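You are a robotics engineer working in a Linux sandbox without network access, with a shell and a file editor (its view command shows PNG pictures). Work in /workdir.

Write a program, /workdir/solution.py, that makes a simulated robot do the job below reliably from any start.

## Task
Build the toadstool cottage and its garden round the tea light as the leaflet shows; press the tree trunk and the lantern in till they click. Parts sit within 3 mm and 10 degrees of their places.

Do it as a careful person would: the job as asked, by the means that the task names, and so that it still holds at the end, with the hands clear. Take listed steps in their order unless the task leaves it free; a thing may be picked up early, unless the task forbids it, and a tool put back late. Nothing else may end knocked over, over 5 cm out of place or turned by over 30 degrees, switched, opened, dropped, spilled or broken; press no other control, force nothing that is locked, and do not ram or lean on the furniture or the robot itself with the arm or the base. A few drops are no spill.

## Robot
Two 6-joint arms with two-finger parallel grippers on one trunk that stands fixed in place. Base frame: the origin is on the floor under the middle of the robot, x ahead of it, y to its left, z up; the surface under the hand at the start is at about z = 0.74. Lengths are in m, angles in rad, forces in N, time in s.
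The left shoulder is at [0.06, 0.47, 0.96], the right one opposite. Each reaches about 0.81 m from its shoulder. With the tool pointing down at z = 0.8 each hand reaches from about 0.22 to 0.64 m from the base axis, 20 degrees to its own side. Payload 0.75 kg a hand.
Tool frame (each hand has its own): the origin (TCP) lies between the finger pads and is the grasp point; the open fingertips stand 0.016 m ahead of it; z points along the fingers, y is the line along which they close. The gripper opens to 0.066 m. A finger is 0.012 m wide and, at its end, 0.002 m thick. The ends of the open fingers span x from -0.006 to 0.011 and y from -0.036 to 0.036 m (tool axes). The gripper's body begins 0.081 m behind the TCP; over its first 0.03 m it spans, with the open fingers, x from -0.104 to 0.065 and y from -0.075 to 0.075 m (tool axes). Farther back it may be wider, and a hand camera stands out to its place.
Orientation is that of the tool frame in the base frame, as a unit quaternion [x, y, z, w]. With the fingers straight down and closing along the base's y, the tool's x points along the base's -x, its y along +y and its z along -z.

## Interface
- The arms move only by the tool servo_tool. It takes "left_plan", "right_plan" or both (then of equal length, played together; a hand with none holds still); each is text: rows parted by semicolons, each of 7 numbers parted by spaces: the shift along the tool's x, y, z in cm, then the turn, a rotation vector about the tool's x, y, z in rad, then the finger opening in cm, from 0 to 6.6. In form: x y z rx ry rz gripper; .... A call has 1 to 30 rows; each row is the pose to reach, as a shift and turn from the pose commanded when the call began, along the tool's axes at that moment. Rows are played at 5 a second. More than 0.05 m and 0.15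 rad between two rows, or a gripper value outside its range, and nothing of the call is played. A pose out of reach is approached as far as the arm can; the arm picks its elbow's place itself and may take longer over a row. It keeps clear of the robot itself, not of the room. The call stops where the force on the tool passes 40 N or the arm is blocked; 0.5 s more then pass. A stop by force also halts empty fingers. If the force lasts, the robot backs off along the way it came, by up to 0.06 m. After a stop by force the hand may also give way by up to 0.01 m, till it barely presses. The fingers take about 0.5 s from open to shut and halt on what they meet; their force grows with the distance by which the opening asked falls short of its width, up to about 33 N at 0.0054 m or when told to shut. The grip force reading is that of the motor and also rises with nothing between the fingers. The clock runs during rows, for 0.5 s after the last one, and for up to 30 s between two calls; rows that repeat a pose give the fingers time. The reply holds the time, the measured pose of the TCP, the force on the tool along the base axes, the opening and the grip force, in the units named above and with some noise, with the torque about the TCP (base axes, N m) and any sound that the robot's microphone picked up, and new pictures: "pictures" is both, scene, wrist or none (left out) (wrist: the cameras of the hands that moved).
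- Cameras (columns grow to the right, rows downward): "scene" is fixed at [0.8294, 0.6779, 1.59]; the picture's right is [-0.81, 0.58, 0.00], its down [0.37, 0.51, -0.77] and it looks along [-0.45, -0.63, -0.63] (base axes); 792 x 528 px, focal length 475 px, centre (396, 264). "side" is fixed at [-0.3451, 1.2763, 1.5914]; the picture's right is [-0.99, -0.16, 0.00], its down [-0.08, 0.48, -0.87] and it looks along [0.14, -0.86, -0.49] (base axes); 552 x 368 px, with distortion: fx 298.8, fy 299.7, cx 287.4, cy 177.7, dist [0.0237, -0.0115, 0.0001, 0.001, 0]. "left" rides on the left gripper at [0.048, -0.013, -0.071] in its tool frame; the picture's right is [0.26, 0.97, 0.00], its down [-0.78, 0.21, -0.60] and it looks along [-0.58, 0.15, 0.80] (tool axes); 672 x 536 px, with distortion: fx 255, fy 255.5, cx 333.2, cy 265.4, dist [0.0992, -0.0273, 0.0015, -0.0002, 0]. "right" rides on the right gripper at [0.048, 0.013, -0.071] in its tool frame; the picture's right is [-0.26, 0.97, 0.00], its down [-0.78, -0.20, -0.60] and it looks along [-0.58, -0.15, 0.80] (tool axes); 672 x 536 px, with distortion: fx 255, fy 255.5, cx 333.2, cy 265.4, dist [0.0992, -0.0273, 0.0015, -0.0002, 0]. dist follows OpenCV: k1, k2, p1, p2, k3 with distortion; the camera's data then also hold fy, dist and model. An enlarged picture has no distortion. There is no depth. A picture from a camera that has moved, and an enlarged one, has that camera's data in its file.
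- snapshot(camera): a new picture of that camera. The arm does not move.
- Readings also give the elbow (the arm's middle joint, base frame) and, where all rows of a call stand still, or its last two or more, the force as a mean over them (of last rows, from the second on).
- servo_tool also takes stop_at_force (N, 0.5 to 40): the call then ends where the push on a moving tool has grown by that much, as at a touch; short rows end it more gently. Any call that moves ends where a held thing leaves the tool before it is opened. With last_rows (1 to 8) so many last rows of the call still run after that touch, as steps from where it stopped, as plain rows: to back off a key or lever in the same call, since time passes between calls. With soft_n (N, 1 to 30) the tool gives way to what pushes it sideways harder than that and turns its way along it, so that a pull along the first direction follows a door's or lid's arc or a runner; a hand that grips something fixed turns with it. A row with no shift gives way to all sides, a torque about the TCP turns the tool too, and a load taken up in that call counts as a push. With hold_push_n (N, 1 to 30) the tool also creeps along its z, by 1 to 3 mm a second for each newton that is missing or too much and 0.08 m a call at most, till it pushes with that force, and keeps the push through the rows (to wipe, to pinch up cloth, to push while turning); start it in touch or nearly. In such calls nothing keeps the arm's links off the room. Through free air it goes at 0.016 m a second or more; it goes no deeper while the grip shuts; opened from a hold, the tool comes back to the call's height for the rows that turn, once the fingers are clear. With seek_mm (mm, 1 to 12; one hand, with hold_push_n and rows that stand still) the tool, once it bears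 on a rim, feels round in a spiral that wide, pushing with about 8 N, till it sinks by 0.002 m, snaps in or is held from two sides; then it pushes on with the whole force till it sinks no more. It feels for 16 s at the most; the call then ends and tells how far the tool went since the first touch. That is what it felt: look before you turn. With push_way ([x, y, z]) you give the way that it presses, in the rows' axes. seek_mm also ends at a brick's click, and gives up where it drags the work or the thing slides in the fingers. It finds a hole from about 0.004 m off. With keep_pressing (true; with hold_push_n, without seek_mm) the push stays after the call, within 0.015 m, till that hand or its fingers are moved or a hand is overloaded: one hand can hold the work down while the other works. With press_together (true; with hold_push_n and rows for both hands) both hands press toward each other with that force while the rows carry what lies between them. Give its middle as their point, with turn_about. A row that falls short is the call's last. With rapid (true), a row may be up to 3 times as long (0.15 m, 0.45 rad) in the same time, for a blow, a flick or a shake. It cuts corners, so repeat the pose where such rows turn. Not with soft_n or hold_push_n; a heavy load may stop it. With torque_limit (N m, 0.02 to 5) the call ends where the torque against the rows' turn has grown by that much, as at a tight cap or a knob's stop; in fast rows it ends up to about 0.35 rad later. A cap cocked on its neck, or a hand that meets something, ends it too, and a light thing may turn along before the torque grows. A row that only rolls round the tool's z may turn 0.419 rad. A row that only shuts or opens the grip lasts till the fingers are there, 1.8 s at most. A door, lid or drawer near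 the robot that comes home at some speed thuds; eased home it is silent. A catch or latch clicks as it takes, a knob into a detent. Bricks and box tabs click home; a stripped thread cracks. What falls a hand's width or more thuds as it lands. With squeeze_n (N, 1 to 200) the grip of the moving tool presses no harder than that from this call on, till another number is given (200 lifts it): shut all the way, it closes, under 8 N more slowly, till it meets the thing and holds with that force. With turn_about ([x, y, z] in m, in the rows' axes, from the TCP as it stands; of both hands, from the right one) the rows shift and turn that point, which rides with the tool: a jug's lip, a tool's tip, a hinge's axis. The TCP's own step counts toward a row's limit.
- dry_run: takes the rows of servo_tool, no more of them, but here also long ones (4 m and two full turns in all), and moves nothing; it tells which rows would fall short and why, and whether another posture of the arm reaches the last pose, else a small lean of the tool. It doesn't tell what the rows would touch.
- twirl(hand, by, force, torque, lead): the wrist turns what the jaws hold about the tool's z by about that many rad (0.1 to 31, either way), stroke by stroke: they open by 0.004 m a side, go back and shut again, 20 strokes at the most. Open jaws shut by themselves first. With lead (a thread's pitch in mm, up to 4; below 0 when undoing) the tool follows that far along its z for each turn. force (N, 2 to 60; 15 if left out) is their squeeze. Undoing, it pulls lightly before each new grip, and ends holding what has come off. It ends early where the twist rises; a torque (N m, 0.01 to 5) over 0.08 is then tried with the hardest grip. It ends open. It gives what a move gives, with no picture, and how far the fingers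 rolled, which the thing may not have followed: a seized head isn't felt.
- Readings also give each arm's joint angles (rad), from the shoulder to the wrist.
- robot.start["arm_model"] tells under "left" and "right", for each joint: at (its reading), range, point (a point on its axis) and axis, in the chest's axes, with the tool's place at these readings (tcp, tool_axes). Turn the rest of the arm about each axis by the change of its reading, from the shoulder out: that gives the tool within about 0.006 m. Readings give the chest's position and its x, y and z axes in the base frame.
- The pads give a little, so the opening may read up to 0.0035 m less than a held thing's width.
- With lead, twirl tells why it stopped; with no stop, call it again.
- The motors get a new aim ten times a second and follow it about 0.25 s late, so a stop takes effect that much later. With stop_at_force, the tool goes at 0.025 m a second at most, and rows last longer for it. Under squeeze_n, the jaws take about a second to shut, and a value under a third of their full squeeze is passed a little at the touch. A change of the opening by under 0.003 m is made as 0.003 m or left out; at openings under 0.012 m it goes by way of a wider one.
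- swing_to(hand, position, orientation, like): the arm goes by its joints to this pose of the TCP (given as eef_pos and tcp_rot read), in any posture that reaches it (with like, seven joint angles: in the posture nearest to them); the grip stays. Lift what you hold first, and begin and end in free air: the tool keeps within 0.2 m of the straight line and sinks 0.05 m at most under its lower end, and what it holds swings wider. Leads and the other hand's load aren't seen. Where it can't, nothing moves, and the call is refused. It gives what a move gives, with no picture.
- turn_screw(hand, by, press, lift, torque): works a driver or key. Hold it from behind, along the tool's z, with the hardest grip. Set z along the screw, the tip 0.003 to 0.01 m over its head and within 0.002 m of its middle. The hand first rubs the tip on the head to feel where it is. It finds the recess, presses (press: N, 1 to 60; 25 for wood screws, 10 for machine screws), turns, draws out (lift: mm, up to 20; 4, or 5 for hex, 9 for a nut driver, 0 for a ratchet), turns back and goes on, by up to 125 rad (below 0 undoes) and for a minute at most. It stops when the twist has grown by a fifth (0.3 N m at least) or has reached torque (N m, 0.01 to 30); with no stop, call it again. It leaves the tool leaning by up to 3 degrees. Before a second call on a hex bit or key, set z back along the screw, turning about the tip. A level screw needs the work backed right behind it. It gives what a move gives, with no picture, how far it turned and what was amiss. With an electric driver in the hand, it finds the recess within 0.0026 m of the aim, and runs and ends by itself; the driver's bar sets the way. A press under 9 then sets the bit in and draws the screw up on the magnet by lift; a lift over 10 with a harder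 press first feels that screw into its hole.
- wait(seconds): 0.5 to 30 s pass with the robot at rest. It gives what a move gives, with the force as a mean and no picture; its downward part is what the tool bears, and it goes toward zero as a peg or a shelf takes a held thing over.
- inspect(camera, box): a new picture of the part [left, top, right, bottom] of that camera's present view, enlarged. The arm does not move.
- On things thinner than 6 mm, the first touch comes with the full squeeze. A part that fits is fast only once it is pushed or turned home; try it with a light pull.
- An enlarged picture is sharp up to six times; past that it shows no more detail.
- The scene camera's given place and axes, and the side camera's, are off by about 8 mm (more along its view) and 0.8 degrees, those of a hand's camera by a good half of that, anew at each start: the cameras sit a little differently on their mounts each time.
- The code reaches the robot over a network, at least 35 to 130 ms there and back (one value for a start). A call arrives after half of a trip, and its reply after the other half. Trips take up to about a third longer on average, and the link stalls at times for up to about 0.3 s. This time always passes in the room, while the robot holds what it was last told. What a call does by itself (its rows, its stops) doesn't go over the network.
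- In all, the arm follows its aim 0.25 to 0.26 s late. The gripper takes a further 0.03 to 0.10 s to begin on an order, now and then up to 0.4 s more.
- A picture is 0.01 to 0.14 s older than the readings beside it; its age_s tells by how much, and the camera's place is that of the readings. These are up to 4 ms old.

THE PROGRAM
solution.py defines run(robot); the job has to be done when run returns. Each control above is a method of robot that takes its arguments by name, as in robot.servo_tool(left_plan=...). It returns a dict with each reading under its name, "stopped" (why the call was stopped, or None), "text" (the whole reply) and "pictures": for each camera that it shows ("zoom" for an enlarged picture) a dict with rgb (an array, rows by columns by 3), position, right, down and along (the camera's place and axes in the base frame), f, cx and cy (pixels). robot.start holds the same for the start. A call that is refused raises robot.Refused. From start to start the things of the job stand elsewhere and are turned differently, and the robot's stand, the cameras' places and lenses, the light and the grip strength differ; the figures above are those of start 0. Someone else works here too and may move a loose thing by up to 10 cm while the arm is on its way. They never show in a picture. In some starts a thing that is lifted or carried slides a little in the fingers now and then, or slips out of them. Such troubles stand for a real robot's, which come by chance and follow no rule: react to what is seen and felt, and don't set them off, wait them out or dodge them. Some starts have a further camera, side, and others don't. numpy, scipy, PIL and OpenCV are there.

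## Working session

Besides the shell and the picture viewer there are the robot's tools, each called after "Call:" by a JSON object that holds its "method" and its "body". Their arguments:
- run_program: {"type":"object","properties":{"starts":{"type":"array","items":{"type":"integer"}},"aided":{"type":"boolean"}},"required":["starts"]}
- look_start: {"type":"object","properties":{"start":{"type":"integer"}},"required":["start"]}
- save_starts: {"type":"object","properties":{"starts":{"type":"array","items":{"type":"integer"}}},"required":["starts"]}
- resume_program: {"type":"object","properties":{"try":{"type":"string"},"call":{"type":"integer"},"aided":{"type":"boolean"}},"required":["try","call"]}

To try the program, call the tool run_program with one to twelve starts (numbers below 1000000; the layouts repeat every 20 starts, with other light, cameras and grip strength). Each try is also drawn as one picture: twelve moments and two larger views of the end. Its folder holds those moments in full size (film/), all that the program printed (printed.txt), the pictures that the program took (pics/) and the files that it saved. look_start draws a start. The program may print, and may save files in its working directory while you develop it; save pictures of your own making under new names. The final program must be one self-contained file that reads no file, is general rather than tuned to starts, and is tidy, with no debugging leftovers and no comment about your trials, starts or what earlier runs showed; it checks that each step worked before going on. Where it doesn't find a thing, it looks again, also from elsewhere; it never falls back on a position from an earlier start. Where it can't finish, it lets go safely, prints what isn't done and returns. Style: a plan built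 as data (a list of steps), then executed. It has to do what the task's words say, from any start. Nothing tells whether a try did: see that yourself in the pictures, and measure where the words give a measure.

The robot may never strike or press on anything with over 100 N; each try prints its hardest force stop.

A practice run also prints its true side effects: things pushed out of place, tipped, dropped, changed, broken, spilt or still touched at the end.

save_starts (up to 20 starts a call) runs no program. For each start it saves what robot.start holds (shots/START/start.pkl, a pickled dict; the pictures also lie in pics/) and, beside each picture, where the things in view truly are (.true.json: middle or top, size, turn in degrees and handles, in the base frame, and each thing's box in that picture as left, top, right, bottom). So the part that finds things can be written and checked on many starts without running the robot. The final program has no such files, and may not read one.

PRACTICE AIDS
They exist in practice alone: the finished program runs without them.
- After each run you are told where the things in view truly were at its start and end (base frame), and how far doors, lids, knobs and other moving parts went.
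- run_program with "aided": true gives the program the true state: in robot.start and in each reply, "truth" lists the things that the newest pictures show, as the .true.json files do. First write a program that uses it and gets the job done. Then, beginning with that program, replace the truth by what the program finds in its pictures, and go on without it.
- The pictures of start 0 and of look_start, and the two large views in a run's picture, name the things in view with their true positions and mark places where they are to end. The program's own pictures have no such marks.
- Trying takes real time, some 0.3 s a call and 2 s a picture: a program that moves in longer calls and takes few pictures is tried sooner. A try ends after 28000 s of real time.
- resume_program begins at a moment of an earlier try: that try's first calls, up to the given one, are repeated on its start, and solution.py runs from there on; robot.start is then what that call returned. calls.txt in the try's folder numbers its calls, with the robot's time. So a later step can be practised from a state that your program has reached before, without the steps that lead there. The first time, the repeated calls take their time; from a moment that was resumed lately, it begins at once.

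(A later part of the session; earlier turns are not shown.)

```bash
cd /workdir; cat src/a_geom.py src/b_shape.py src/c_view.py src/e_fit.py
```

```text
from contextlib import suppress
from dataclasses import dataclass, replace
from functools import cache, cached_property
from itertools import product

import cv2
import numpy as np
from scipy import ndimage
from scipy.spatial import ConvexHull
from scipy.spatial.transform import Rotation

MM = 0.001
DEG = np.pi / 180
UP = np.array([0.0, 0.0, 1.0])


# ---------------------------------------------------------------- rigid motions

def norm(v):
    return np.linalg.norm(v, axis=-1)


def unit(v):
    v = np.asarray(v, float)
    return v / np.maximum(norm(v), 1e-12)[..., None]


def turn(vector):
    return cv2.Rodrigues(np.asarray(vector, float))[0]


def turn_vector(R):
    return Rotation.from_matrix(R).as_rotvec()


def angle_between(a, b):
    return np.arccos(np.clip(np.sum(unit(a) * unit(b), axis=-1), -1, 1))


def rot_x(a):
    return turn([a, 0, 0])


def rot_y(a):
    return turn([0, a, 0])


def rot_z(a):
    return turn([0, 0, a])


def shortest_turn(a, b):
    """The least rotation that takes direction a to direction b."""
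    axis = np.cross(a, b)
    if norm(axis) < 1e-9:
        axis = np.cross(a, [0.6, 0.48, 0.64])
    return turn(unit(axis) * angle_between(a, b))


def pose(R=None, p=(0, 0, 0)):
    T = np.eye(4)
    if R is not None:
        T[:3, :3] = R
    T[:3, 3] = p
    return T


def inverse(T):
    return pose(T[:3, :3].T, -T[:3, :3].T @ T[:3, 3])


def apply(T, points):
    return np.asarray(points) @ T[:3, :3].T + T[:3, 3]


def shifted(T, shift):
    return pose(T[:3, :3], T[:3, 3] + shift)


def nudged(T, step):
    """T turned about its own origin by step[:3] and shifted by step[3:], both in world axes."""
    return pose(turn(step[:3]) @ T[:3, :3], T[:3, 3] + step[3:])


def difference(T, T0):
    """The step that nudges T0 to T."""
    return np.r_[turn_vector(T[:3, :3] @ T0[:3, :3].T), T[:3, 3] - T0[:3, 3]]


def certainty(turn_sigma, shift_sigma):
    """Information matrix of a pose that is known to these standard deviations."""
    return np.diag(np.r_[np.ones(3) / np.square(turn_sigma), np.ones(3) / np.square(shift_sigma)])


# ---------------------------------------------------------------- shapes: unions of convex pieces

@dataclass
class Piece:
    colour: str
    points: np.ndarray
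    normals: np.ndarray = None      # of the planes that bound it; a flat mark has none
    facing: np.ndarray = None       # a flat mark shows only to this side

    def moved(self, R=None, p=(0, 0, 0)):
        R = np.eye(3) if R is None else R
        return Piece(self.colour, self.points @ R.T + p,
                     *(None if v is None else v @ R.T for v in (self.normals, self.facing)))


def circle(count):
    a = np.arange(count) * 2 * np.pi / count
    return np.c_[np.cos(a), np.sin(a)]


def hull_normals(points):
    normals = ConvexHull(points).equations[:, :3]
    return normals[np.unique(np.round(normals, 2) + 0.0, axis=0, return_index=True)[1]]


def rounded(corners, steps=3):
    """A profile from corners (radius, height, fillet), each fillet replaced by a curve."""
    c = np.array(corners, float)
    around = np.vstack([[0, c[0, 1]], c[:, :2], [0, c[-1, 1]]])
    out = []
    for before, corner, after, fillet in zip(around, around[1:], around[2:], c[:, 2]):
        a, b = corner + unit(before - corner) * fillet, corner + unit(after - corner) * fillet
        for t in np.linspace(0, 1, steps + 1) if fillet else [0]:
            weights = np.array([(1 - t) ** 2, 1.414 * t * (1 - t), t * t])
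            out.append(weights @ [a, corner, b] / weights.sum())
    return np.array(out)


def lathe(colour, corners, stretch=0, count=40):
    """A convex body of revolution about z; stretch draws its two halves apart along y."""
    def spin(profile, n):
        ring = circle(n)
        points = np.vstack([np.c_[ring * r, np.full(n, z)] for r, z in profile])
        return np.vstack([points + [0, stretch, 0], points - [0, stretch, 0]]) if stretch else points
    profile = rounded(corners)
    return Piece(colour, spin(profile, count), hull_normals(spin(rounded(corners, 1), 12 + 8 * (profile[:, 0].max() > 20))))


def block(colour, low, high, fillet=0.0):
    """A box with rounded edges."""
    signs = np.array([[x, y, z] for x in (-1, 1) for y in (-1, 1) for z in (-1, 1)])
    ball = unit([[x, y, z] for x in (0, 0.5, 1) for y in (0, 0.5, 1) for z in (0, 0.5, 1) if max(x, y, z) == 1])
    middle, half = (np.add(low, high)) / 2, np.abs(np.subtract(high, low)) / 2
    corner = half - fillet + (ball * fillet if fillet else np.zeros((1, 3)))
    sides = [v for v in np.ndindex(3, 3, 3) if 0 < np.abs(np.subtract(v, 1)).sum() <= (2 if fillet else 1)]
    return Piece(colour, middle + (signs[:, None] * corner).reshape(-1, 3), unit(np.subtract(sides, 1)))


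def solid(colour, points):
    points = np.array(points, float)
    return Piece(colour, points, hull_normals(points))


def mark(colour, outline):
    """A flat convex mark in the plane z = 0 that faces up."""
    return Piece(colour, np.c_[outline, np.zeros(len(outline))], facing=UP)


def disc(colour, radius):
    return mark(colour, circle(24) * radius)


class Shape:
    """A rigid thing, given by pieces in millimetres and kept in metres."""

    def __init__(self, pieces):
        self.pieces = pieces
        self.colours = np.array([p.colour for p in pieces])
        self.points = np.vstack([p.points for p in pieces]) * MM
        self.bounds = np.cumsum([0] + [len(p.points) for p in pieces])
        self.solids = np.array([i for i, p in enumerate(pieces) if p.normals is not None])
        bodies = [pieces[i] for i in self.solids]
        self.normals = np.vstack([p.normals for p in bodies])
        self.offsets = np.concatenate([(p.points @ p.normals.T).max(0) for p in bodies]) * MM
        self.first_plane = np.cumsum([0] + [len(p.normals) for p in bodies])[:-1]
        self.low, self.high = self.points.min(0), self.points.max(0)
        self.centre = (self.low + self.high) / 2
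        self.radius = norm(self.points - self.centre).max()

    @cached_property
    def wire(self):
        """Points along the edges of the solid pieces, a few millimetres apart."""
        lines = []
        for piece in (self.pieces[i] for i in self.solids):
            corners = piece.points[ConvexHull(piece.points).simplices]
            a, b = corners.reshape(-1, 3), np.roll(corners, 1, axis=1).reshape(-1, 3)
            counts = (norm(b - a) // 2).astype(int) + 1
            share = (np.arange(counts.sum()) - np.repeat(np.cumsum(counts) - counts, counts)) / np.repeat(counts, counts)
            lines.append(np.repeat(a, counts, axis=0) + np.repeat(b - a, counts, axis=0) * share[:, None])
        points = np.vstack(lines)
        return points[np.unique(np.round(points / 2).astype(int) @ [1, 1000, 1000000], return_index=True)[1]] * MM

    def distance(self, points):
        """A lower bound of each point's distance from the shape, negative inside."""
        return np.maximum.reduceat(points @ self.normals.T - self.offsets, self.first_plane, axis=1).min(1)

    def entries(self, eye, points):
        """For each ray from the eye through a point and each solid piece: where it enters (1 at the point), or inf."""
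        slope = ((points - eye) @ self.normals.T).astype(np.float32)
        slope[slope == 0] = 1e-12
        t = (self.offsets - self.normals @ eye).astype(np.float32) / slope
        enter = np.maximum.reduceat(np.where(slope < 0, t, 0), self.first_plane, axis=1)
        leave = np.minimum.reduceat(np.where(slope > 0, t, np.inf), self.first_plane, axis=1)
        return np.where(enter < leave, enter, np.inf)

    def outline(self, T, spacing):
        """Points on the visible outlines of the pieces; T is the shape's pose in the camera's frame.

        Gives the points and the outward normals of their planes of sight, both in the shape's frame, and their pieces.
        """
        seen = apply(T, self.points)
        flat = (seen[:, :2] / np.maximum(seen[:, 2:], 1e-3)).astype(np.float32)
        eye = inverse(T)[:3, 3]
        first, second, share, owner = [], [], [], []
        for i, piece in enumerate(self.pieces):
            lo, hi = self.bounds[i:i + 2]
            if piece.facing is not None and piece.facing @ unit(eye - self.points[lo]) < 0.25:
                continue
            a = lo + cv2.convexHull(flat[lo:hi] * 1000, returnPoints=False)[:, 0]
            b = np.roll(a, -1)
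            ends = np.cumsum(norm(flat[b] - flat[a]))
            count = int(np.clip(ends[-1] / spacing, 8, 160))
            along = (np.arange(count) + 0.5) / count * ends[-1]
            k = np.minimum(np.searchsorted(ends, along), len(a) - 1)
            first.append(a[k])
            second.append(b[k])
            share.append(1 - (ends[k] - along) / np.maximum(norm(flat[b[k]] - flat[a[k]]), 1e-9))
            owner.append(np.full(count, i))
        first, second, share, owner = map(np.concatenate, (first, second, share, owner))
        edge = self.points[second] - self.points[first]
        points = self.points[first] + edge * share[:, None]
        outward = unit(np.cross(edge, points - eye))
        entry = self.entries(eye, points + outward * 0.4 * MM)
        entry[owner[:, None] == self.solids] = np.inf
        nearest = entry.min(1)
        beside = np.where(np.isfinite(nearest), self.solids[entry.argmin(1)], -1)
        is_mark = ~np.isin(owner, self.solids)
        hidden = (nearest - 1) * norm(points - eye) < np.where(is_mark, -4 * MM, -0.5 * MM)
        keep = ~hidden & ((beside < 0) | (self.colours[beside] != self.colours[owner]))
        return points[keep], outward[keep], owner[keep]


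class Body:
    """A shape at a pose in the world."""

    def __init__(self, shape, T):
        self.shape, self.T = shape, T

    @property
    def centre(self):
        return apply(self.T, self.shape.centre)

    def distance(self, points, limit):
        """The least distance of these points from the body, up to the limit."""
        points = (points - self.T[:3, 3]) @ self.T[:3, :3]
        points = points[((points > self.shape.low - limit) & (points < self.shape.high + limit)).all(1)]
        return min(self.shape.distance(points).min(), limit) if len(points) else limit

    def gap(self, other, limit):
        """The room between two bodies, up to the limit; negative where they overlap."""
        if norm(self.centre - other.centre) > self.shape.radius + other.shape.radius + limit:
            return limit
        return min(self.distance(apply(other.T, other.shape.wire), limit), other.distance(apply(self.T, self.shape.points), limit))

    def hides(self, eye, points):
        rays = points - eye
        t = np.clip(np.sum((self.centre - eye) * rays, 1) / np.sum(rays * rays, 1), 0, 1)
        near = norm(eye + rays * t[:, None] - self.centre) < self.shape.radius
        if near.any():
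            back = inverse(self.T)
            entry = self.shape.entries(apply(back, eye), apply(back, points[near])).min(1)
            near[near] = (entry - 1) * norm(rays[near]) < -1.0 * MM
        return near


def corners(*bodies):
    return np.vstack([apply(body.T, body.shape.points) for body in bodies])


# ---------------------------------------------------------------- pictures
# The world frame lies in the top of the cutting mat, along the lines of its grid.

CELL = 10 * MM


def given_pose(picture):
    axes = np.array([picture["right"], picture["down"], picture["along"]]).T
    return pose(Rotation.from_matrix(axes).as_matrix(), picture["position"])


class View:
    """A picture and the pose T of its camera."""

    def __init__(self, picture, T):
        self.rgb, self.T, self.given = picture["rgb"], T, given_pose(picture)
        self.size = np.array(self.rgb.shape[1::-1])
        self.lens = picture.get("dist")
        self.focal = np.array([picture["f"], picture.get("fy", picture["f"])])
        self.middle = np.array([picture["cx"], picture["cy"]]) - ((0.4, 0.0) if self.lens is None else 0.4)
        self.balance = np.ones(3)       # gains that bring the mat to its usual colour
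        self.screens = []               # bodies that hide things in this picture alone: the robot's fingers
        self.tints = ()                 # of the light that may fall on what the picture is taken for
        self.blurs = {}

    def colours(self, pixels, step):
        """The balanced colours at these pixels, smooth enough to be sampled in such steps."""
        level = int(np.clip(np.round(np.log2(step / 0.7)), 0, 3))
        if level not in self.blurs:
            self.blurs[level] = cv2.GaussianBlur(self.rgb * np.uint16(64), (0, 0), (0.6, 0.9, 1.6, 3.0)[level])
        return sample(self.blurs[level], pixels) * np.float32(self.balance / 64)

    @property
    def eye(self):
        return self.T[:3, 3]

    def pixels(self, seen):
        """Where points in the camera's frame show."""
        depth = np.maximum(seen[..., 2], 1e-4)
        x, y = seen[..., 0] / depth, seen[..., 1] / depth
        if self.lens is not None:
            k1, k2, p1, p2, k3 = self.lens
            r2 = np.minimum(x * x + y * y, 3.2)
            k = 1 + r2 * (k1 + r2 * (k2 + r2 * k3))
            x, y = x * k + 2 * p1 * x * y + p2 * (r2 + 2 * x * x), y * k + p1 * (r2 + 2 * y * y) + 2 * p2 * x * y
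        return np.clip(np.stack([x, y], -1) * self.focal + self.middle, -9999, 9999)

    def project(self, points):
        return self.pixels((points - self.eye) @ self.T[:3, :3])

    def shows(self, pixels, margin=2):
        return ((pixels >= margin) & (pixels <= self.size - 1 - margin)).all(-1)

    def rays(self, pixels):
        flat = (np.reshape(pixels, (-1, 2)) - self.middle) / self.focal
        if self.lens is not None:
            flat = cv2.undistortPointsIter(flat[:, None], np.eye(3), np.array(self.lens), None, None, (3, 30, 1e-7))[:, 0]
        return unit(np.c_[flat, np.ones(len(flat))] @ self.T[:3, :3].T)

    def on_level(self, pixels, z):
        rays = self.rays(pixels)
        return self.eye + rays * ((z - self.eye[2]) / np.minimum(rays[:, 2], -1e-3))[:, None]

    def level_map(self, xs, ys, z):
        """The pixel of each point of a level raster; rows follow xs and columns ys."""
        R = self.T[:3, :3].astype(np.float32)
        seen = (np.float32(xs - self.eye[0])[:, None, None] * R[0] + np.float32(ys - self.eye[1])[:, None] * R[1]
                + np.float32(z - self.eye[2]) * R[2])
        return self.pixels(seen).astype(np.float32)


def sample(image, pixels, method=cv2.INTER_LINEAR):
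    return cv2.remap(image, np.asarray(pixels, np.float32), None, method, borderMode=cv2.BORDER_REPLICATE)


# ---------------------------------------------------------------- where a camera is, from the grid of the mat

def grid_marks(view):
    """Points on the grid's lines as the view's present pose lays them out.

    Columns: x, y, the axis across the line, pixels per millimetre across it, the mat's colour beside it.
    """
    xs, ys = (view.eye[k] + np.arange(-0.45, 0.45, CELL) for k in (0, 1))
    coarse = view.level_map(xs, ys, 0)
    scale = np.maximum(norm(np.gradient(coarse, axis=0)), norm(np.gradient(coarse, axis=1))) / 10
    sharp = view.shows(coarse) & (scale > 0.6)
    sharp &= sample(view.rgb, coarse, cv2.INTER_NEAREST).sum(2) > 150
    if sharp.sum() < 4:
        return np.zeros((0, 7))
    step, i, j = 0.4 * MM, *np.nonzero(sharp)
    lines = [np.arange(v[k.min()] - CELL, v[k.max()] + CELL, step) for v, k in ((xs, i), (ys, j))]
    image, shrink = view.rgb.astype(np.float32), np.median(scale[sharp]) * 0.4
    if shrink > 1.5:
        image = cv2.GaussianBlur(image, (0, 0), 0.35 * shrink)
    found = []
    for axis in (0, 1):
        across, along = lines[axis], lines[1 - axis][::2]
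        pixels = view.level_map(across, along, 0) if axis == 0 else view.level_map(along, across, 0).swapaxes(0, 1)
        colour = cv2.GaussianBlur(sample(image, pixels, cv2.INTER_CUBIC), (0, 0), sigmaX=1.1, sigmaY=1.0)[:, ::3]
        pixels, along = pixels[:, ::3], along[::3]
        light = np.log(colour.sum(2).clip(30))
        middle, before, after, beside = light[6:-6], light[:-12], light[12:], (colour[:-12] + colour[12:]) / 2
        ridge, bend = middle - np.maximum(before, after), 2 * middle - light[4:-8] - light[8:-4]
        red, green, blue = np.moveaxis(beside, 2, 0)
        good = (ridge > 0.025) & (np.abs(before - after) < 0.8 * ridge) & view.shows(pixels[6:-6], 5)
        good &= (blue > 0.82 * red) & (blue > 0.92 * green) & (blue < 1.6 * red) & (red + green + blue > 150)
        i, j = np.nonzero(good[1:-1] & (bend[1:-1] > bend[:-2]) & (bend[1:-1] >= bend[2:]))
        a, b, c = bend[i, j], bend[i + 1, j], bend[i + 2, j]
        place = np.c_[across[i + 7] + step * 0.5 * (a - c) / (a - 2 * b + c - 1e-9), along[j]]
        tangent = unit(pixels[i + 7, np.minimum(j + 1, len(along) - 1)] - pixels[i + 7, np.maximum(j - 1, 0)])
        normal = pixels[i + 8, j] - pixels[i + 7, j]
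        sharpness = np.abs(tangent[:, 0] * normal[:, 1] - tangent[:, 1] * normal[:, 0]) * MM / step
        marks = np.c_[place[:, ::1 - 2 * axis], np.full(len(i), axis), sharpness, beside[i + 1, j]]
        found.append(marks[sharpness > 0.55])
    marks = np.vstack(found)
    blueness = marks[:, 6] / marks[:, 4]        # the mat is the bluest thing with lines, whatever the camera's cast
    marks = marks[blueness > 0.89 * np.percentile(np.r_[blueness, 1.0], 80)]
    return marks[np.random.default_rng(0).permutation(len(marks))[:4000]]


def fit_grid(view, doubt):
    """The camera's pose from the grid, up to whole cells: (pose, information, the mat's colour), or None.

    The fit starts in the clearest patch and takes in marks as soon as it can tell which line they lie on.
    doubt gives the standard deviations of the view's present turn and height.
    """
    marks = grid_marks(view)
    axis, rows = marks[:, 2].astype(int), np.arange(len(marks))
    if min((axis == 0).sum(), (axis == 1).sum()) < 25:
        return None
    sights = np.c_[marks[:, :2], np.zeros(len(marks))] - view.eye
    noise = np.hypot(0.06 * MM, 0.2 * MM / marks[:, 3])
    patch = np.unique(np.floor(marks[:, :2] / 0.03), axis=0, return_inverse=True)[1].ravel()
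    phase = np.zeros((patch.max() + 1, 2), complex)
    np.add.at(phase, (patch, axis), np.exp(2j * np.pi * marks[rows, axis] / CELL) * np.minimum(marks[:, 3], 1.5))
    prior, best = certainty(doubt[0], np.array([0.02, 0.02, doubt[1]])), None
    for seed in np.argsort(-np.abs(phase).min(1))[:4]:
        T = first = pose(p=view.eye - np.r_[np.angle(phase[seed]) / (2 * np.pi) * CELL, 0])
        spread = np.where(patch == seed, 0, 1.0)
        for round_ in range(14):
            rays = sights @ T[:3, :3].T
            reach = rays * (-T[2, 3] / rays[:, 2])[:, None]
            miss = (T[axis, 3] + reach[rows, axis] + CELL / 2) % CELL - CELL / 2
            slope = np.eye(3)[axis] - np.outer(rays[rows, axis] / rays[:, 2], UP)
            J = np.c_[np.cross(reach, slope), slope]
            if round_:
                spread = np.sum(J @ covariance * J, 1)
            loose = noise ** 2 + 4 * spread + (round_ < 4) * (1.2 * MM * 0.55 ** round_) ** 2
            weight = 0.2 * (spread < (0.6 * MM) ** 2) / noise ** 2 / (1 + miss ** 2 / (4 * loose)) ** 2
            information = J.T @ (J * weight[:, None])
            covariance = np.linalg.inv(information + prior)
            step = -covariance @ (J.T @ (weight * miss) + prior @ difference(T, first))
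            T = nudged(T, step)
            if round_ > 4 and np.abs(step[3:]).max() < 0.003 * MM:
                break
        fits = np.abs(miss) < 2.5 * noise + 0.1 * MM
        share = min(fits[axis == 0].mean(), fits[axis == 1].mean())
        if best is None or share > best[0]:
            best = share, T, information, np.median(marks[fits, 4:], axis=0) if fits.any() else None
        if share > 0.7:
            break
    share, T, information, colour = best
    cells = np.r_[np.round((view.eye - T[:3, 3])[:2] / CELL), 0]
    return (pose(T[:3, :3] @ view.T[:3, :3], T[:3, 3] + cells * CELL), information, colour) if share > 0.55 else None

# ---------------------------------------------------------------- colours

MAT_COLOUR = np.array([138.0, 145.0, 155.0])
# least and most log brightness, log(red / green), log(green / blue), spread of these two
PAINTS = {
    "mat": (4.3, 5.5, -0.04, -0.055, 0.022), "table": (4.8, 5.55, 0.039, 0.141, 0.016),
    "white": (4.5, 5.8, 0.0, 0.0, 0.02), "stone": (4.5, 5.5, 0.02, 0.05, 0.02), "cream": (4.0, 5.8, 0.074, 0.115, 0.03),
    "dark": (0.0, 4.25, 0.0, 0.0, 0.06), "hole": (0.0, 4.1, 0.0, 0.15, 0.5), "iron": (0.0, 4.5, -0.005, -0.06, 0.06),
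    "lawn": (4.3, 5.4, -0.284, 0.42, 0.05), "dark green": (3.7, 5.0, -0.525, 0.298, 0.06),
    "green": (3.7, 5.1, -0.505, 0.365, 0.06), "light green": (3.7, 5.1, -0.45, 0.418, 0.06),
    "blue": (3.4, 5.5, -0.295, -0.235, 0.06), "red": (3.9, 5.1, 0.845, 0.055, 0.12),
    "flame": (4.3, 5.3, 0.27, 0.63, 0.09), "yellow": (4.2, 5.45, 0.12, 0.63, 0.09),
    "brown": (3.3, 4.95, 0.3, 0.2, 0.06), "wood": (3.9, 5.4, 0.16, 0.26, 0.06), "rack": (4.2, 5.4, 0.215, 0.27, 0.05),
}
TINTS = [(-0.12, 0.19), (0.25, 0.02)]       # the most that the lawn and the roof throw on things near them


def tones(colours):
    logs = np.log(np.maximum(colours, 0) + np.float32(12))
    return logs.mean(-1), logs[..., 0] - logs[..., 1], logs[..., 1] - logs[..., 2]


def unlikeness(tone, paint, tints=()):
    """How far these tones lie from the paint, in standard deviations, when light with these tints may fall on it."""
    light, warm, green = tone
    least, most, warm0, green0, spread = paint
    warm, green = warm - warm0, green - green0
    apart = plain = warm ** 2 + green ** 2
    for a, b in tints:
        along, full = warm * a + green * b, a * a + b * b
        share = np.clip(along / full, 0, 1)
        apart = np.minimum(apart, plain - 0.94 * share * (2 * along - share * full))
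    outside = np.maximum(np.maximum(least - light, light - most), 0) / 0.08
    return np.sqrt(apart / (spread ** 2 + (1.6 * np.exp(-light)) ** 2) + outside ** 2)


# ---------------------------------------------------------------- fitting shapes to pictures

@dataclass
class Edges:
    """The outline points of a body that a view can show, and the edges found near them."""
    points: np.ndarray
    outward: np.ndarray
    offset: np.ndarray      # of the edge from the point, along outward
    quality: np.ndarray     # from 0 to 1
    pixel: np.ndarray       # the size of a pixel there
    owner: np.ndarray

    @property
    def support(self):
        return self.quality / (1 + (self.offset / np.hypot(0.35 * MM, 0.7 * self.pixel)) ** 4)


def visible_outline(view, body, others, spacing):
    """The points of the body's outline that the view shows, their outward normals and their pieces, or None."""
    seen = inverse(view.T) @ body.T
    if apply(seen, body.shape.centre)[2] < 0.02:
        return None
    points, outward, owner = body.shape.outline(seen, spacing / view.focal[0])
    points, outward = apply(body.T, points), outward @ body.T[:3, :3].T
    clear = view.shows(view.project(points), 6) & ((points - view.eye) @ view.T[:3, 2] > 0.02)
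    for other in [*others, *view.screens]:
        if other is not body and clear.any():
            clear[clear] = ~other.hides(view.eye, points[clear])
    return (points[clear], outward[clear], owner[clear]) if clear.sum() >= 4 else None


def find_edges(view, body, reach, others=(), spacing=5):
    outline = visible_outline(view, body, others, spacing)
    if outline is None:
        return None
    points, outward, owner = outline
    pixels = view.project(points)
    along = unit(view.project(points + np.cross(outward, unit(points - view.eye)) * MM) - pixels)
    across = np.c_[along[:, 1], -along[:, 0]]
    gain = np.sum(across * (view.project(points + outward * MM) - pixels), 1) / MM
    across, gain = across * np.sign(gain)[:, None], np.maximum(np.abs(gain), 1)
    span = max(reach * np.median(gain), 2.5)
    step = max(span / 12, 0.7)
    places = np.arange(-int(span / step) - 6, int(span / step) + 7) * step
    lines = pixels[:, None] + across[:, None] * places[:, None]
    profile = sum(view.colours(lines + along[:, None] * k * max(step, 1.5), step) for k in (-1, 0, 1)) / 3
    tone = tones(profile)
    colours = body.shape.colours[owner]
    apart = unlikeness(tone, np.array([PAINTS[c] for c in colours]).T[..., None], view.tints)
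    count = len(places) - 10
    inner = sum(apart[:, k:k + count] for k in (1, 2, 3)) / 3
    outer = sum(apart[:, k:k + count] for k in (7, 8, 9)) / 3
    change = (profile[:, 6:-4] - profile[:, 4:-6])
    change = norm(change - 0.5 * change.mean(2, keepdims=True))
    contrast = change / (np.exp(tone[0][:, 5:-5]) + 40)
    peak = (change[:, 1:-1] > change[:, :-2]) & (change[:, 1:-1] >= change[:, 2:])
    painted = (0.5 + 0.5 * np.clip((outer - inner) / (1.0 + 0.5 * inner), -0.9, 1)) / (1 + (inner / 5) ** 4)
    quality = (painted * contrast ** 2 / (contrast ** 2 + 0.015 ** 2))[:, 1:-1] * peak
    rank = quality * (contrast[:, 1:-1] + 0.02) ** 0.3 / (1 + (places[6:-6] / span) ** 2)
    i, k = np.arange(len(points)), rank.argmax(1)
    a, b, c = change[i, k], change[i, k + 1], change[i, k + 2]
    offset = places[k + 6] + step * np.clip(0.5 * (a - c) / np.minimum(a - 2 * b + c, -1e-6), -1, 1)
    middle = len(places) // 2
    in_view = np.isin(colours, ("dark", "iron", "hole")) | (unlikeness([t[:, middle - 3] for t in tone], PAINTS["dark"]) > 1.7) | (quality[i, k] > 0.3)
    return Edges(*(v[in_view] for v in (points, outward, offset / gain, quality[i, k], 1 / gain, owner)))


def edge_equations(edges, origin, reach):
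    """Information and gradient for a step of the body about the origin."""
    noise = np.hypot(0.1 * MM, 0.35 * edges.pixel)
    weight = 0.2 * edges.quality / noise ** 2 / (1 + edges.offset ** 2 / (4 * noise ** 2 + (0.4 * reach) ** 2)) ** 2
    J = np.c_[np.cross(edges.points - origin, edges.outward), edges.outward]
    return J.T @ (J * weight[:, None]), J.T @ (weight * edges.offset)


@dataclass
class Fit:
    T: np.ndarray
    information: np.ndarray
    score: float            # the share of the outline that the pictures confirm
    count: int              # the number of outline points in view


def trust(fit):
    """The score, less where little of the outline is in view."""
    return fit.score * min(fit.count / 40, 1)


def evidence(fit):
    return (fit.score - 0.3) * fit.count


def fit_body(shape, T, views, prior, reaches=(4, 2, 1, 0.6), others=(), expected=None, spacing=5):
    """Moves the shape from T till its outlines match the views; prior holds it to the expected pose."""
    expected = T if expected is None else expected
    information, found = prior, []
    for reach in np.multiply(reaches, MM):
        body = Body(shape, T)
        found = [e for e in (find_edges(view, body, reach, others, spacing) for view in views) if e is not None]
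        for shrink in (1.5, 1, 0.6):
            information, gradient = prior.copy(), prior @ difference(expected, T)
            for edges in found:
                more, pull = edge_equations(edges, T[:3, 3], reach * shrink)
                information, gradient = information + more, gradient + pull
            step = np.linalg.solve(information, gradient)
            for edges in found:
                edges.offset = edges.offset - np.sum((np.cross(step[:3], edges.points - T[:3, 3]) + step[3:]) * edges.outward, 1)
            T = nudged(T, step)
    count = sum(len(edges.points) for edges in found)
    return Fit(T, information, sum(edges.support.sum() for edges in found) / (count + 3), count)
```

```bash
cd /workdir; cat src/f_kinematics.py src/g_hand.py src/h_arm.py
```

```text
# ---------------------------------------------------------------- kinematics
# An arm's six angles: waist, shoulder, elbow, forearm roll, wrist pitch, wrist roll.

UPPER_ARM, FOREARM, HAND = np.array([0.0595, 0.0, 0.3]), 0.3, 0.1998
LOWEST = np.array([-3.054, -1.815, 0.035, -3.054, -1.833, -3.054])
HIGHEST = np.array([3.054, 1.222, 3.107, 3.054, 2.199, 3.054])
READING_NOISE = np.array([0.3, 0.3, 0.3, 0.5, 0.5, 1.0]) * 0.001


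def spin(axis, angles):
    """Rotations about y (axis 1) or z (axis 2) for an array of angles."""
    i, j = (2, 0) if axis == 1 else (0, 1)
    R = np.zeros(np.shape(angles) + (3, 3))
    R[..., axis, axis] = 1
    R[..., i, i] = R[..., j, j] = np.cos(angles)
    R[..., j, i] = np.sin(angles)
    R[..., i, j] = -R[..., j, i]
    return R


def chain(angles):
    """The tool's pose from the shoulder, and each joint's axis and a point on it."""
    frames, R = [], np.eye(3)
    for k, axis in enumerate((2, 1, 1, 2, 1, 2)):
        R = R @ spin(axis, angles[..., k])
        frames.append(R)
    elbow = frames[1] @ UPPER_ARM
    wrist = elbow + FOREARM * frames[2][..., 2]
    T = np.zeros(angles.shape[:-1] + (4, 4))
    T[..., :3, :3], T[..., :3, 3], T[..., 3, 3] = R, wrist + HAND * R[..., 2], 1
    axes = np.stack([frame[..., axis] for frame, axis in zip(frames, (2, 1, 1, 2, 1, 2))], -2)
    return T, axes, np.stack([0 * elbow, 0 * elbow, elbow, wrist, wrist, wrist], -2)


def forward(angles):
    return chain(angles)[0]


def backward(T):
    """The angles that give the tool this pose from the shoulder, elbow up; nan where it is out of reach."""
    wrist = T[..., :3, 3] - HAND * T[..., :3, 2]
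    upper, crook = norm(UPPER_ARM), np.arctan2(UPPER_ARM[0], UPPER_ARM[2])
    cosine = (norm(wrist) ** 2 - upper ** 2 - FOREARM ** 2) / (2 * upper * FOREARM)
    bend = np.arccos(np.where(np.abs(cosine) <= 1, cosine, np.nan))
    waist = np.arctan2(wrist[..., 1], wrist[..., 0])
    shoulder = (np.arctan2(norm(wrist[..., :2]), wrist[..., 2]) - crook
                - np.arctan2(FOREARM * np.sin(bend), upper + FOREARM * np.cos(bend)))
    M = np.swapaxes(spin(2, waist) @ spin(1, shoulder + bend + crook), -1, -2) @ T[..., :3, :3]
    return np.stack([waist, shoulder, bend + crook, np.arctan2(M[..., 1, 2], M[..., 0, 2]),
                     np.arccos(np.clip(M[..., 2, 2], -1, 1)), np.arctan2(M[..., 2, 1], -M[..., 2, 0])], -1)


def levers(angles):
    """The lever of the hand's weight about each joint."""
    T, axes, points = chain(angles)
    weight = T[..., :3, 3] - 0.1 * T[..., :3, 2]
    return -np.cross(axes, weight[..., None, :] - points)[..., 2]


def differences(T, T0):
    turns = T[..., :3, :3] @ np.swapaxes(T0[..., :3, :3], -1, -2)
    vectors = Rotation.from_matrix(turns.reshape(-1, 3, 3)).as_rotvec().reshape(turns.shape[:-1])
    return np.concatenate([vectors, T[..., :3, 3] - T0[..., :3, 3]], -1)


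@dataclass
class Sighting:
    """A camera's pose as the grid gave it, with the arm's readings."""
    angles: np.ndarray
    T: np.ndarray
    information: np.ndarray
    placed: bool = False    # whether it is known in which cell of the grid it lies


class Calibration:
    """Learns from located pictures where an arm's tool and camera truly are at given readings.

    Parameters: steps of the shoulder's pose and of the camera's mount, offsets of the joints, their sag under weight.
    """
    DOUBT = np.r_[0.02, 0.02, 0.06, 0.02, 0.02, 0.02, [0.008] * 3, 0.005, 0.005, 0.008, 1e-4, [0.05] * 5, [0.01] * 4]

    def __init__(self, shoulder, mount):
        self.given = pose(p=shoulder), mount
        self.values = np.zeros(len(self.DOUBT))
        self.covariance = np.diag(self.DOUBT ** 2)
        self.samples = []

    @property
    def shoulder(self):
        return nudged(self.given[0], self.values[:6])

    @property
    def mount(self):
        return nudged(self.given[1], self.values[6:12])

    @staticmethod
    def slack(values, angles):
        return values[12:18] + np.r_[0, values[18:] * (1, 1, 3, 3), 0] * levers(angles)

    def tool(self, angles, values=None):
        values = self.values if values is None else values
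        return nudged(self.given[0], values[:6]) @ forward(angles + self.slack(values, angles))

    def camera(self, angles, values=None):
        values = self.values if values is None else values
        return self.tool(angles, values) @ nudged(self.given[1], values[6:12])

    def angles(self, tool):
        """The readings at which the tool has this pose in the world."""
        true = backward(inverse(self.shoulder) @ tool)
        return true - self.slack(self.values, true - self.slack(self.values, true))

    def slopes(self, angles):
        """The camera's poses and their derivatives by the parameters and by the readings."""
        T, h = self.camera(angles), 1e-5
        by_values = [self.camera(angles, self.values + step) for step in h * np.eye(len(self.values))]
        by_angles = [self.camera(angles + step) for step in h * np.eye(6)]
        J = np.moveaxis(differences(np.array(by_values + by_angles), T), 0, -1) / h
        return T, J[..., :-6], J[..., -6:]

    @staticmethod
    def scatter(by_angles):
        return READING_NOISE ** 2 * by_angles @ np.swapaxes(by_angles, -1, -2) + np.linalg.inv(certainty(0.0007, 0.15 * MM))

    def expect(self, angles):
        """The camera's pose at these readings and its covariance."""
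        T, by_values, by_angles = self.slopes(angles)
        return T, by_values @ self.covariance @ by_values.T + self.scatter(by_angles)

    def cells(self, angles, T, information):
        """The whole cells that a pose found from the grid has to be shifted by, or None if that can't be told yet."""
        expected, covariance = self.expect(angles)
        miss, covariance = difference(T, expected), covariance + np.linalg.inv(information + certainty(1.0, 1.0))
        sure, flat = [0, 1, 2, 5], [3, 4]
        gain = covariance[np.ix_(flat, sure)] @ np.linalg.inv(covariance[np.ix_(sure, sure)])
        doubt = np.sqrt(np.diag(covariance[np.ix_(flat, flat)] - gain @ covariance[np.ix_(sure, flat)]))
        shift = (gain @ miss[sure] - miss[flat]) / CELL
        first = not any(sample.placed for sample in self.samples)
        if first or (doubt.max() < 1.3 * MM and np.abs(shift - np.round(shift)).max() < 0.35):
            return np.r_[np.round(shift) * CELL, 0]
        return None

    def learn(self, sample):
        """Takes in a picture, and places it and earlier ones on the grid as soon as their cells are certain."""
        self.samples = [s for s in self.samples if np.abs(s.angles - sample.angles).max() > 0.05][-120:] + [sample]
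        for waiting in [s for s in self.samples if not s.placed][::-1][:6]:
            shift = self.cells(waiting.angles, waiting.T, waiting.information)
            if shift is not None:
                waiting.T, waiting.placed = shifted(waiting.T, shift), True
            if shift is not None or waiting is sample:
                self.solve()

    def shift(self, cells):
        """Counts the grid's cells from another origin."""
        self.given = shifted(self.given[0], cells), self.given[1]
        for sample in self.samples:
            sample.T = shifted(sample.T, cells)

    def solve(self):
        angles, seen = np.array([s.angles for s in self.samples]), np.array([s.T for s in self.samples])
        covariances = np.array([np.linalg.inv(s.information + certainty(1.0, 1.0))
                                + np.diag([0, 0, 0, 1.0, 1.0, 0]) * (not s.placed) for s in self.samples])
        for _ in range(3 if len(angles) < 12 else 1):
            T, J, by_angles = self.slopes(angles)
            miss = differences(seen, T)[..., None]
            weights = np.linalg.inv(covariances + self.scatter(by_angles))
            if len(angles) >= 12:
                weights /= np.maximum(np.swapaxes(miss, 1, 2) @ weights @ miss / 25, 1)
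            weighted = np.swapaxes(J, 1, 2) @ weights
            self.covariance = np.linalg.inv((weighted @ J).sum(0) + np.diag(self.DOUBT ** -2))
            self.values = self.values + self.covariance @ ((weighted @ miss).sum(0)[:, 0] - self.values / self.DOUBT ** 2)


# ---------------------------------------------------------------- the hand, in millimetres along the tool's axes

def slabs(*levels):
    """A convex piece through rectangles (z, least x, most x, least y, most y)."""
    return solid("dark", [(x, y, z) for z, x0, x1, y0, y1 in levels for x in (x0, x1) for y in (y0, y1)])


KNUCKLE = (-30, -19.3, 17.6, 4.67, 22.1)
FINGER = Shape([slabs((16.3, -1.75, 8.3, 0, 1.4), KNUCKLE), slabs(KNUCKLE, (-50, -31, 28, 5, 29), (-81, -22, 22, 0, 30))])
PALM = Shape([slabs((-81, -22, 22, -75, 75), (-111, -22, 22, -75, 75)), slabs((-81, -104, -60, -24, 24), (-130, -104, 0, -24, 24)),
              slabs((-67, 52, 58, -26, 26), (-81, 36, 66, -26, 26), (-111, 0, 60, -26, 26)),
              slabs((-100, -32, 32, -38, 38), (-235, -32, 32, -38, 38))])
PAD = np.array([3.3, 0.0, 14.3]) * MM       # the point between the fingertips that grips
WIDE_OPEN = 66 * MM


def fingers(T, opening):
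    shut = 1 - opening / WIDE_OPEN
    place = pose(p=(0, opening / 2, shut * (1.44 - 2.8 * shut) * MM))
    return [Body(FINGER, T @ place), Body(FINGER, T @ np.diag([1.0, -1.0, 1.0, 1.0]) @ place)]


def hand(T, opening):
    return [*fingers(T, opening), Body(PALM, T)]

# ---------------------------------------------------------------- an arm and its camera

SHOULDER_HEIGHT, MAT_HEIGHT = 0.96, 0.749           # above the floor; the mat's only roughly
ROW_SHIFT, ROW_TURN, MOST_ROWS = 0.04, 0.13, 30
REST = np.array([0.0, -0.3, 1.85, 0.0, 1.4, 0.0])
STIFFNESS = np.array([165.0, 335.0, 335.0, 60.0, 125.0, 60.0])      # of the joints, in N m per rad
STAND_EDGE = 0.128, -0.105      # x and z of the stand's upper front edge from a shoulder, with a margin
PALM_OUTLINE = np.vstack([PALM.points, np.random.default_rng(0).permutation(PALM.wire)[:40]])
FOREARM_SHAPE = Shape([lathe("dark", [(38, -30, 0), (38, 300, 0)], count=8)])


class Mishap(Exception):
    """Something has not gone as planned."""


class NoWay(Mishap):
    """An arm can't get to a place, and hasn't moved."""


def sag(angles):
    """How far the joints would hang below their aims without friction."""
    return np.array([0, 0.041, 0.027, 0.15, 0.07, 0]) * levers(angles)


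def friction(angles):
    """How far a moving joint trails its aim."""
    return np.array([0.0024, 0, 0.007, 0.0028, 0.0035, 0.0035]) + np.array([0, 0.028, 0, 0, 0, 0]) * levers(angles)


def clears_stand(angles):
    """Whether the hand keeps off the robot's own stand."""
    T = forward(angles)
    x, z = (T[..., k, :3] @ PALM_OUTLINE.T + T[..., k, 3:] for k in (0, 2))
    return ((x > STAND_EDGE[0]) | (z > STAND_EDGE[1])).all(-1)


def leaning(azimuth, tilt, roll=0.0):
    """The tool's axes when it points down, leaning toward the azimuth, with its camera behind at no roll."""
    return spin(2, azimuth) @ spin(1, -np.asarray(tilt)) @ np.diag([-1.0, 1.0, -1.0]) @ spin(2, roll)


def sideways(shift, axis):
    return shift - axis * (shift @ axis)


def damped(shift, axis):
    """A correction that takes small misses for what they mostly are: the motors' chance."""
    aside = sideways(shift, axis)
    return shift - np.clip(0.35 * aside, -0.3 * MM, 0.3 * MM) - axis * np.clip(0.6 * shift @ axis, -1.2 * MM, 1.2 * MM)


def rows_between(angles):
    """How many rows each step from one set of angles to the next takes."""
    steps = differences(forward(angles[1:]), forward(angles[:-1]))
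    return np.maximum(norm(steps[:, :3]) / ROW_TURN, norm(steps[:, 3:]) / ROW_SHIFT)


def eased(path):
    """Rows of angles along a polygon of angles, speeding up and slowing down gently."""
    if len(path) < 2:
        return []
    fine = np.vstack([path[0], *(np.linspace(a, b, 12)[1:] for a, b in zip(path, path[1:]))])
    length = np.r_[0, np.cumsum(rows_between(fine) + 1e-9)]
    count = int(np.ceil(length[-1])) + 2
    speeds = np.minimum(np.minimum(np.arange(1, count + 1), np.arange(count, 0, -1)), 3)
    while length[-1] * speeds.max() / speeds.sum() > 1:
        speeds = np.insert(speeds, len(speeds) // 2, speeds.max())
    stations = np.cumsum(speeds) / speeds.sum() * length[-1]
    return np.array([np.interp(stations, length, column) for column in fine.T]).T


class Arm:
    def __init__(self, robot, side):
        self.robot, self.side = robot, side
        self.sign = 1 if side == "right" else -1
        self.socket = np.array([0.06, -0.47 * self.sign, SHOULDER_HEIGHT])      # the shoulder as the robot itself reckons
        self.held, self.grip, self.width = None, np.eye(4), 0.0     # the thing in the hand, its pose in the tool's frame
        self.heard = ""
        self.read(robot.start)
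        self.aim, self.aim_known, self.span = self.angles.copy(), False, WIDE_OPEN
        self.pull = np.zeros(6)                                     # how far the aims lead the joints against friction
        self.senses = np.ones(6)                                    # in which the joints turn as the tool comes to its place
        mount = inverse(shifted(forward(self.angles), self.socket)) @ given_pose(robot.start["pictures"][side])
        self.calibration = Calibration(self.socket - MAT_HEIGHT * UP, mount)
        self.mat_colours = []

    def read(self, reply):
        turned = Rotation.from_quat(reply[self.side + "_tcp_rot"]).as_matrix()
        self.angles = backward(pose(turned, reply[self.side + "_eef_pos"] - self.socket))
        if np.isnan(self.angles).any():
            self.angles = np.delete(reply[self.side + "_joint angles"], 2) * (self.sign, 1, 1, self.sign, 1, self.sign)
        self.opening = reply[self.side + "_opening"]
        self.force = np.array(reply.get(self.side + "_mean force", reply[self.side + "_ft_force"]))
        self.torque = np.array(reply[self.side + "_ft_torque"])
        self.reply, self.heard = reply, self.heard + str(reply.get("heard", ""))
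        if self.held:
            self.held.T = self.tool @ self.grip

    def order(self, control, **arguments):
        """Calls one of the robot's moving controls."""
        try:
            self.read(control(**arguments))
        except self.robot.Refused as refusal:
            raise Mishap(f"a move of the {self.side} arm was refused: {refusal}") from refusal
        trouble = self.reply["stopped"] or ("out of reach" in self.reply["text"] and "a pose is out of reach")
        if trouble:
            self.aim, self.aim_known = self.angles - sag(self.angles), False
            raise Mishap(f"the {self.side} arm was stopped: {trouble}")

    @property
    def tool(self):
        return self.calibration.tool(self.angles)

    @property
    def holds(self):
        """Whether the thing that was taken is still between the fingers."""
        return bool(self.held) and self.opening > min(self.width / 2, 5 * MM)

    @property
    def rests(self):
        return np.abs(self.aim - REST).max() < 0.1

    def bodies(self, angles=None, opening=None):
        """The fingers, the palm and the forearm at these readings."""
        angles = self.angles if angles is None else angles
        _, axes, points = chain(angles)
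        forearm = self.calibration.shoulder @ pose(shortest_turn(UP, axes[3]), points[2])
        return [*hand(self.calibration.tool(angles), self.opening if opening is None else opening), Body(FOREARM_SHAPE, forearm)]

    def swing(self, aim):
        """Goes by the joints to an aim that is given outright, after which the arm's aim is known again."""
        T, a = shifted(forward(aim), self.socket), aim
        self.order(self.robot.swing_to, hand=self.side, position=T[:3, 3].tolist(),
                   orientation=Rotation.from_matrix(T[:3, :3]).as_quat().tolist(),
                   like=[self.sign * a[0], a[1], 0.0, a[2], self.sign * a[3], a[4], self.sign * a[5]])
        self.aim, self.aim_known = np.array(aim), True

    def play(self, aims, span=None, **options):
        """Plays rows of aims, with the fingers asked to this span."""
        aims = np.vstack([self.aim, *aims])
        if np.isnan(aims).any():
            raise Mishap("a pose is out of reach")
        aims = np.vstack([np.linspace(a, b, int(rows / 1.08) + 2)[1:] for a, b, rows in zip(aims, aims[1:], rows_between(aims))])
        self.span = self.span if span is None else span
        for first in range(0, len(aims), MOST_ROWS):
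            part, last = aims[first:first + MOST_ROWS], first + MOST_ROWS >= len(aims)
            steps = differences(inverse(forward(self.aim)) @ forward(part), np.eye(4))
            rows = np.c_[steps[:, 3:] * 100, steps[:, :3], np.full(len(part), self.span * 100)]
            plan = "; ".join(" ".join(f"{v:.5f}" for v in row) for row in rows)
            self.order(self.robot.servo_tool, **{self.side + "_plan": plan}, **options if last else {})
            for aim, limit in zip(part, friction(part)):
                self.aim, self.pull = aim, np.clip(self.pull + aim - self.aim, -limit, limit)

    def glide(self, shifts, point):
        """Aims that shift a point which rides with the tool, while the commanded turn stays as it is."""
        local, lag = apply(inverse(self.tool), point), self.aim - self.angles
        T = np.tile(forward(self.aim), (len(shifts), 1, 1))
        for _ in range(3):
            tools = self.calibration.tool(backward(T) - lag)
            T[:, :3, 3] += (point + shifts - tools[:, :3, :3] @ local - tools[:, :3, 3]) @ self.calibration.shoulder[:3, :3]
        return backward(T)

    def heading(self, angles, shift):
        """How the joints turn from these readings when the tool is shifted."""
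        tool = self.calibration.tool(angles)
        return self.calibration.angles(shifted(tool, shift)) - self.calibration.angles(tool)

    def take_up(self, senses):
        """How much farther the aims have to lead if the shoulder is to turn back, with the joints in these senses."""
        lead = senses * friction(self.aim) - self.pull
        return lead * (abs(lead[1]) > 0.008)

    def approach(self, aim, axis):
        """Rows that come down the axis to an aim from beyond the joints' friction, which then holds them back alike each time."""
        back = -self.senses * np.maximum(np.abs(20 * self.heading(aim, MM * axis)), 2 * friction(aim) + (0.007, 0.016, 0.012, 0, 0, 0))
        wrists = chain(np.array([aim, aim + back]))[2][:, -1]
        shares = [1, 1, 1, 0.75, 0.52, 0.35, 0.22, 0.12, 0.05, 0, 0, 0]
        return backward(np.array([shifted(forward(aim), (wrists[1] - wrists[0]) * share) for share in shares]))

    def descent(self, tool, axis):
        """Rows that bring the tool down the axis to about this pose."""
        angles = self.calibration.angles(tool)
        if np.isnan(angles).any():
            raise NoWay(f"a pose is out of the {self.side} arm's reach")
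        self.senses = np.where(self.heading(angles, -MM * axis) < 0, -1, 1)
        return self.approach(angles - sag(angles) + friction(angles) * self.senses, axis)[1:]

    def correct(self, twist, shift, point, axis):
        """Comes down the axis anew, turned about the point and shifted."""
        if twist.any():
            goal = pose(turn(twist), point + shift) @ shifted(self.tool, -point)
            aim = self.aim + self.calibration.angles(goal) - self.calibration.angles(self.tool)
        else:
            aim = self.glide(shift[None], point)[0]
        self.play(self.approach(aim + self.take_up(self.senses), axis))

    def settle(self, step, point, axis, tolerance):
        """Turns the tool about the point and shifts it by the step, over again till the readings tell that it has arrived."""
        local, goal, twist = apply(inverse(self.tool), point), point + step[3:], step[:3]
        for attempt in range(8):
            self.correct(twist, damped(goal - point, axis), point, axis)
            point, twist = apply(self.tool, local), np.zeros(3)
            if norm(sideways(goal - point, axis)) < tolerance * (1 + 0.08 * attempt) and abs((goal - point) @ axis) < 3 * MM:
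                break

    def slide(self, shift, point, pace=2 * MM, **options):
        """Goes straight by the shift."""
        count = int(norm(shift) / pace) + 1
        aims = self.glide(np.outer(np.minimum(np.arange(1, count + 3) / count, 1), shift), point)
        self.play(aims + self.take_up(np.clip((aims[-1] - self.aim) / 0.003, -1, 1)), **options)

    def press(self, force, point):
        """Loads each joint so that the tool, which is in touch, presses at the point with this force and no other."""
        T, axes, points = chain(self.angles)
        wanted = np.cross(axes, apply(T @ inverse(self.tool), point) - points) @ force
        present = -np.cross(axes, T[:3, 3] - points) @ self.force - axes @ self.torque
        self.play(self.aim + np.outer([0.35, 0.7, 1, 1, 1], 0.85 * (wanted - present) / STIFFNESS))

    def look(self):
        """A picture from the hand, located by the grid as far as that shows."""
        if self.side not in self.reply["pictures"] or self.reply is self.robot.start:
            self.play([self.aim], pictures="wrist")
        picture = self.reply["pictures"].pop(self.side)
        expected, covariance = self.calibration.expect(self.angles)
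        view = self.view = View(picture, expected)
        view.angles, view.opening, view.sighting = self.angles, self.opening, None
        doubt = np.sqrt(np.diag(covariance))
        found = fit_grid(view, (3 * doubt[:3].max() + 0.01, 3 * doubt[5] + 2 * MM))
        if found:
            view.sighting = Sighting(self.angles, *found[:2])
            self.calibration.learn(view.sighting)
            self.mat_colours.append(found[2])
        return self.locate(view)

    def foresee(self, tool):
        """The view, without a picture of its own, that the camera would have with the tool at this pose."""
        view = View(self.robot.start["pictures"][self.side], tool @ self.calibration.mount)
        view.screens = fingers(tool, self.opening)
        return view

    def locate(self, view):
        """Gives the view the pose that the grid and the calibration agree on."""
        view.T, covariance = self.calibration.expect(view.angles)
        if view.sighting and view.sighting.placed:
            information, miss = view.sighting.information, difference(view.sighting.T, view.T)
            view.T = nudged(view.T, np.linalg.solve(np.linalg.inv(covariance) + information, information @ miss))
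        if self.mat_colours:
            view.balance = MAT_COLOUR / np.median(self.mat_colours[:20], axis=0)
        view.tool = view.T @ inverse(self.calibration.mount)
        view.screens = fingers(view.tool, view.opening)
        return view

    def enlarge(self, points, border=1.25):
        """An enlarged picture round these points, from where the last picture was taken."""
        view = self.view
        pixels = view.project(np.reshape(points, (-1, 3)))
        middle, extent = (pixels.min(0) + pixels.max(0)) / 2, np.ptp(pixels, axis=0) * border
        size = view.size * np.clip((extent / view.size).max(), 1 / 6, 1)
        corner = np.clip(middle - size / 2, 0, view.size - size)
        box = np.r_[corner, corner + size].round().astype(int).tolist()
        picture = self.robot.inspect(camera=self.side, box=box)["pictures"]["zoom"]
        close = View(picture, view.T @ inverse(view.given) @ given_pose(picture))
        close.balance, close.screens = view.balance, view.screens
        return close
```

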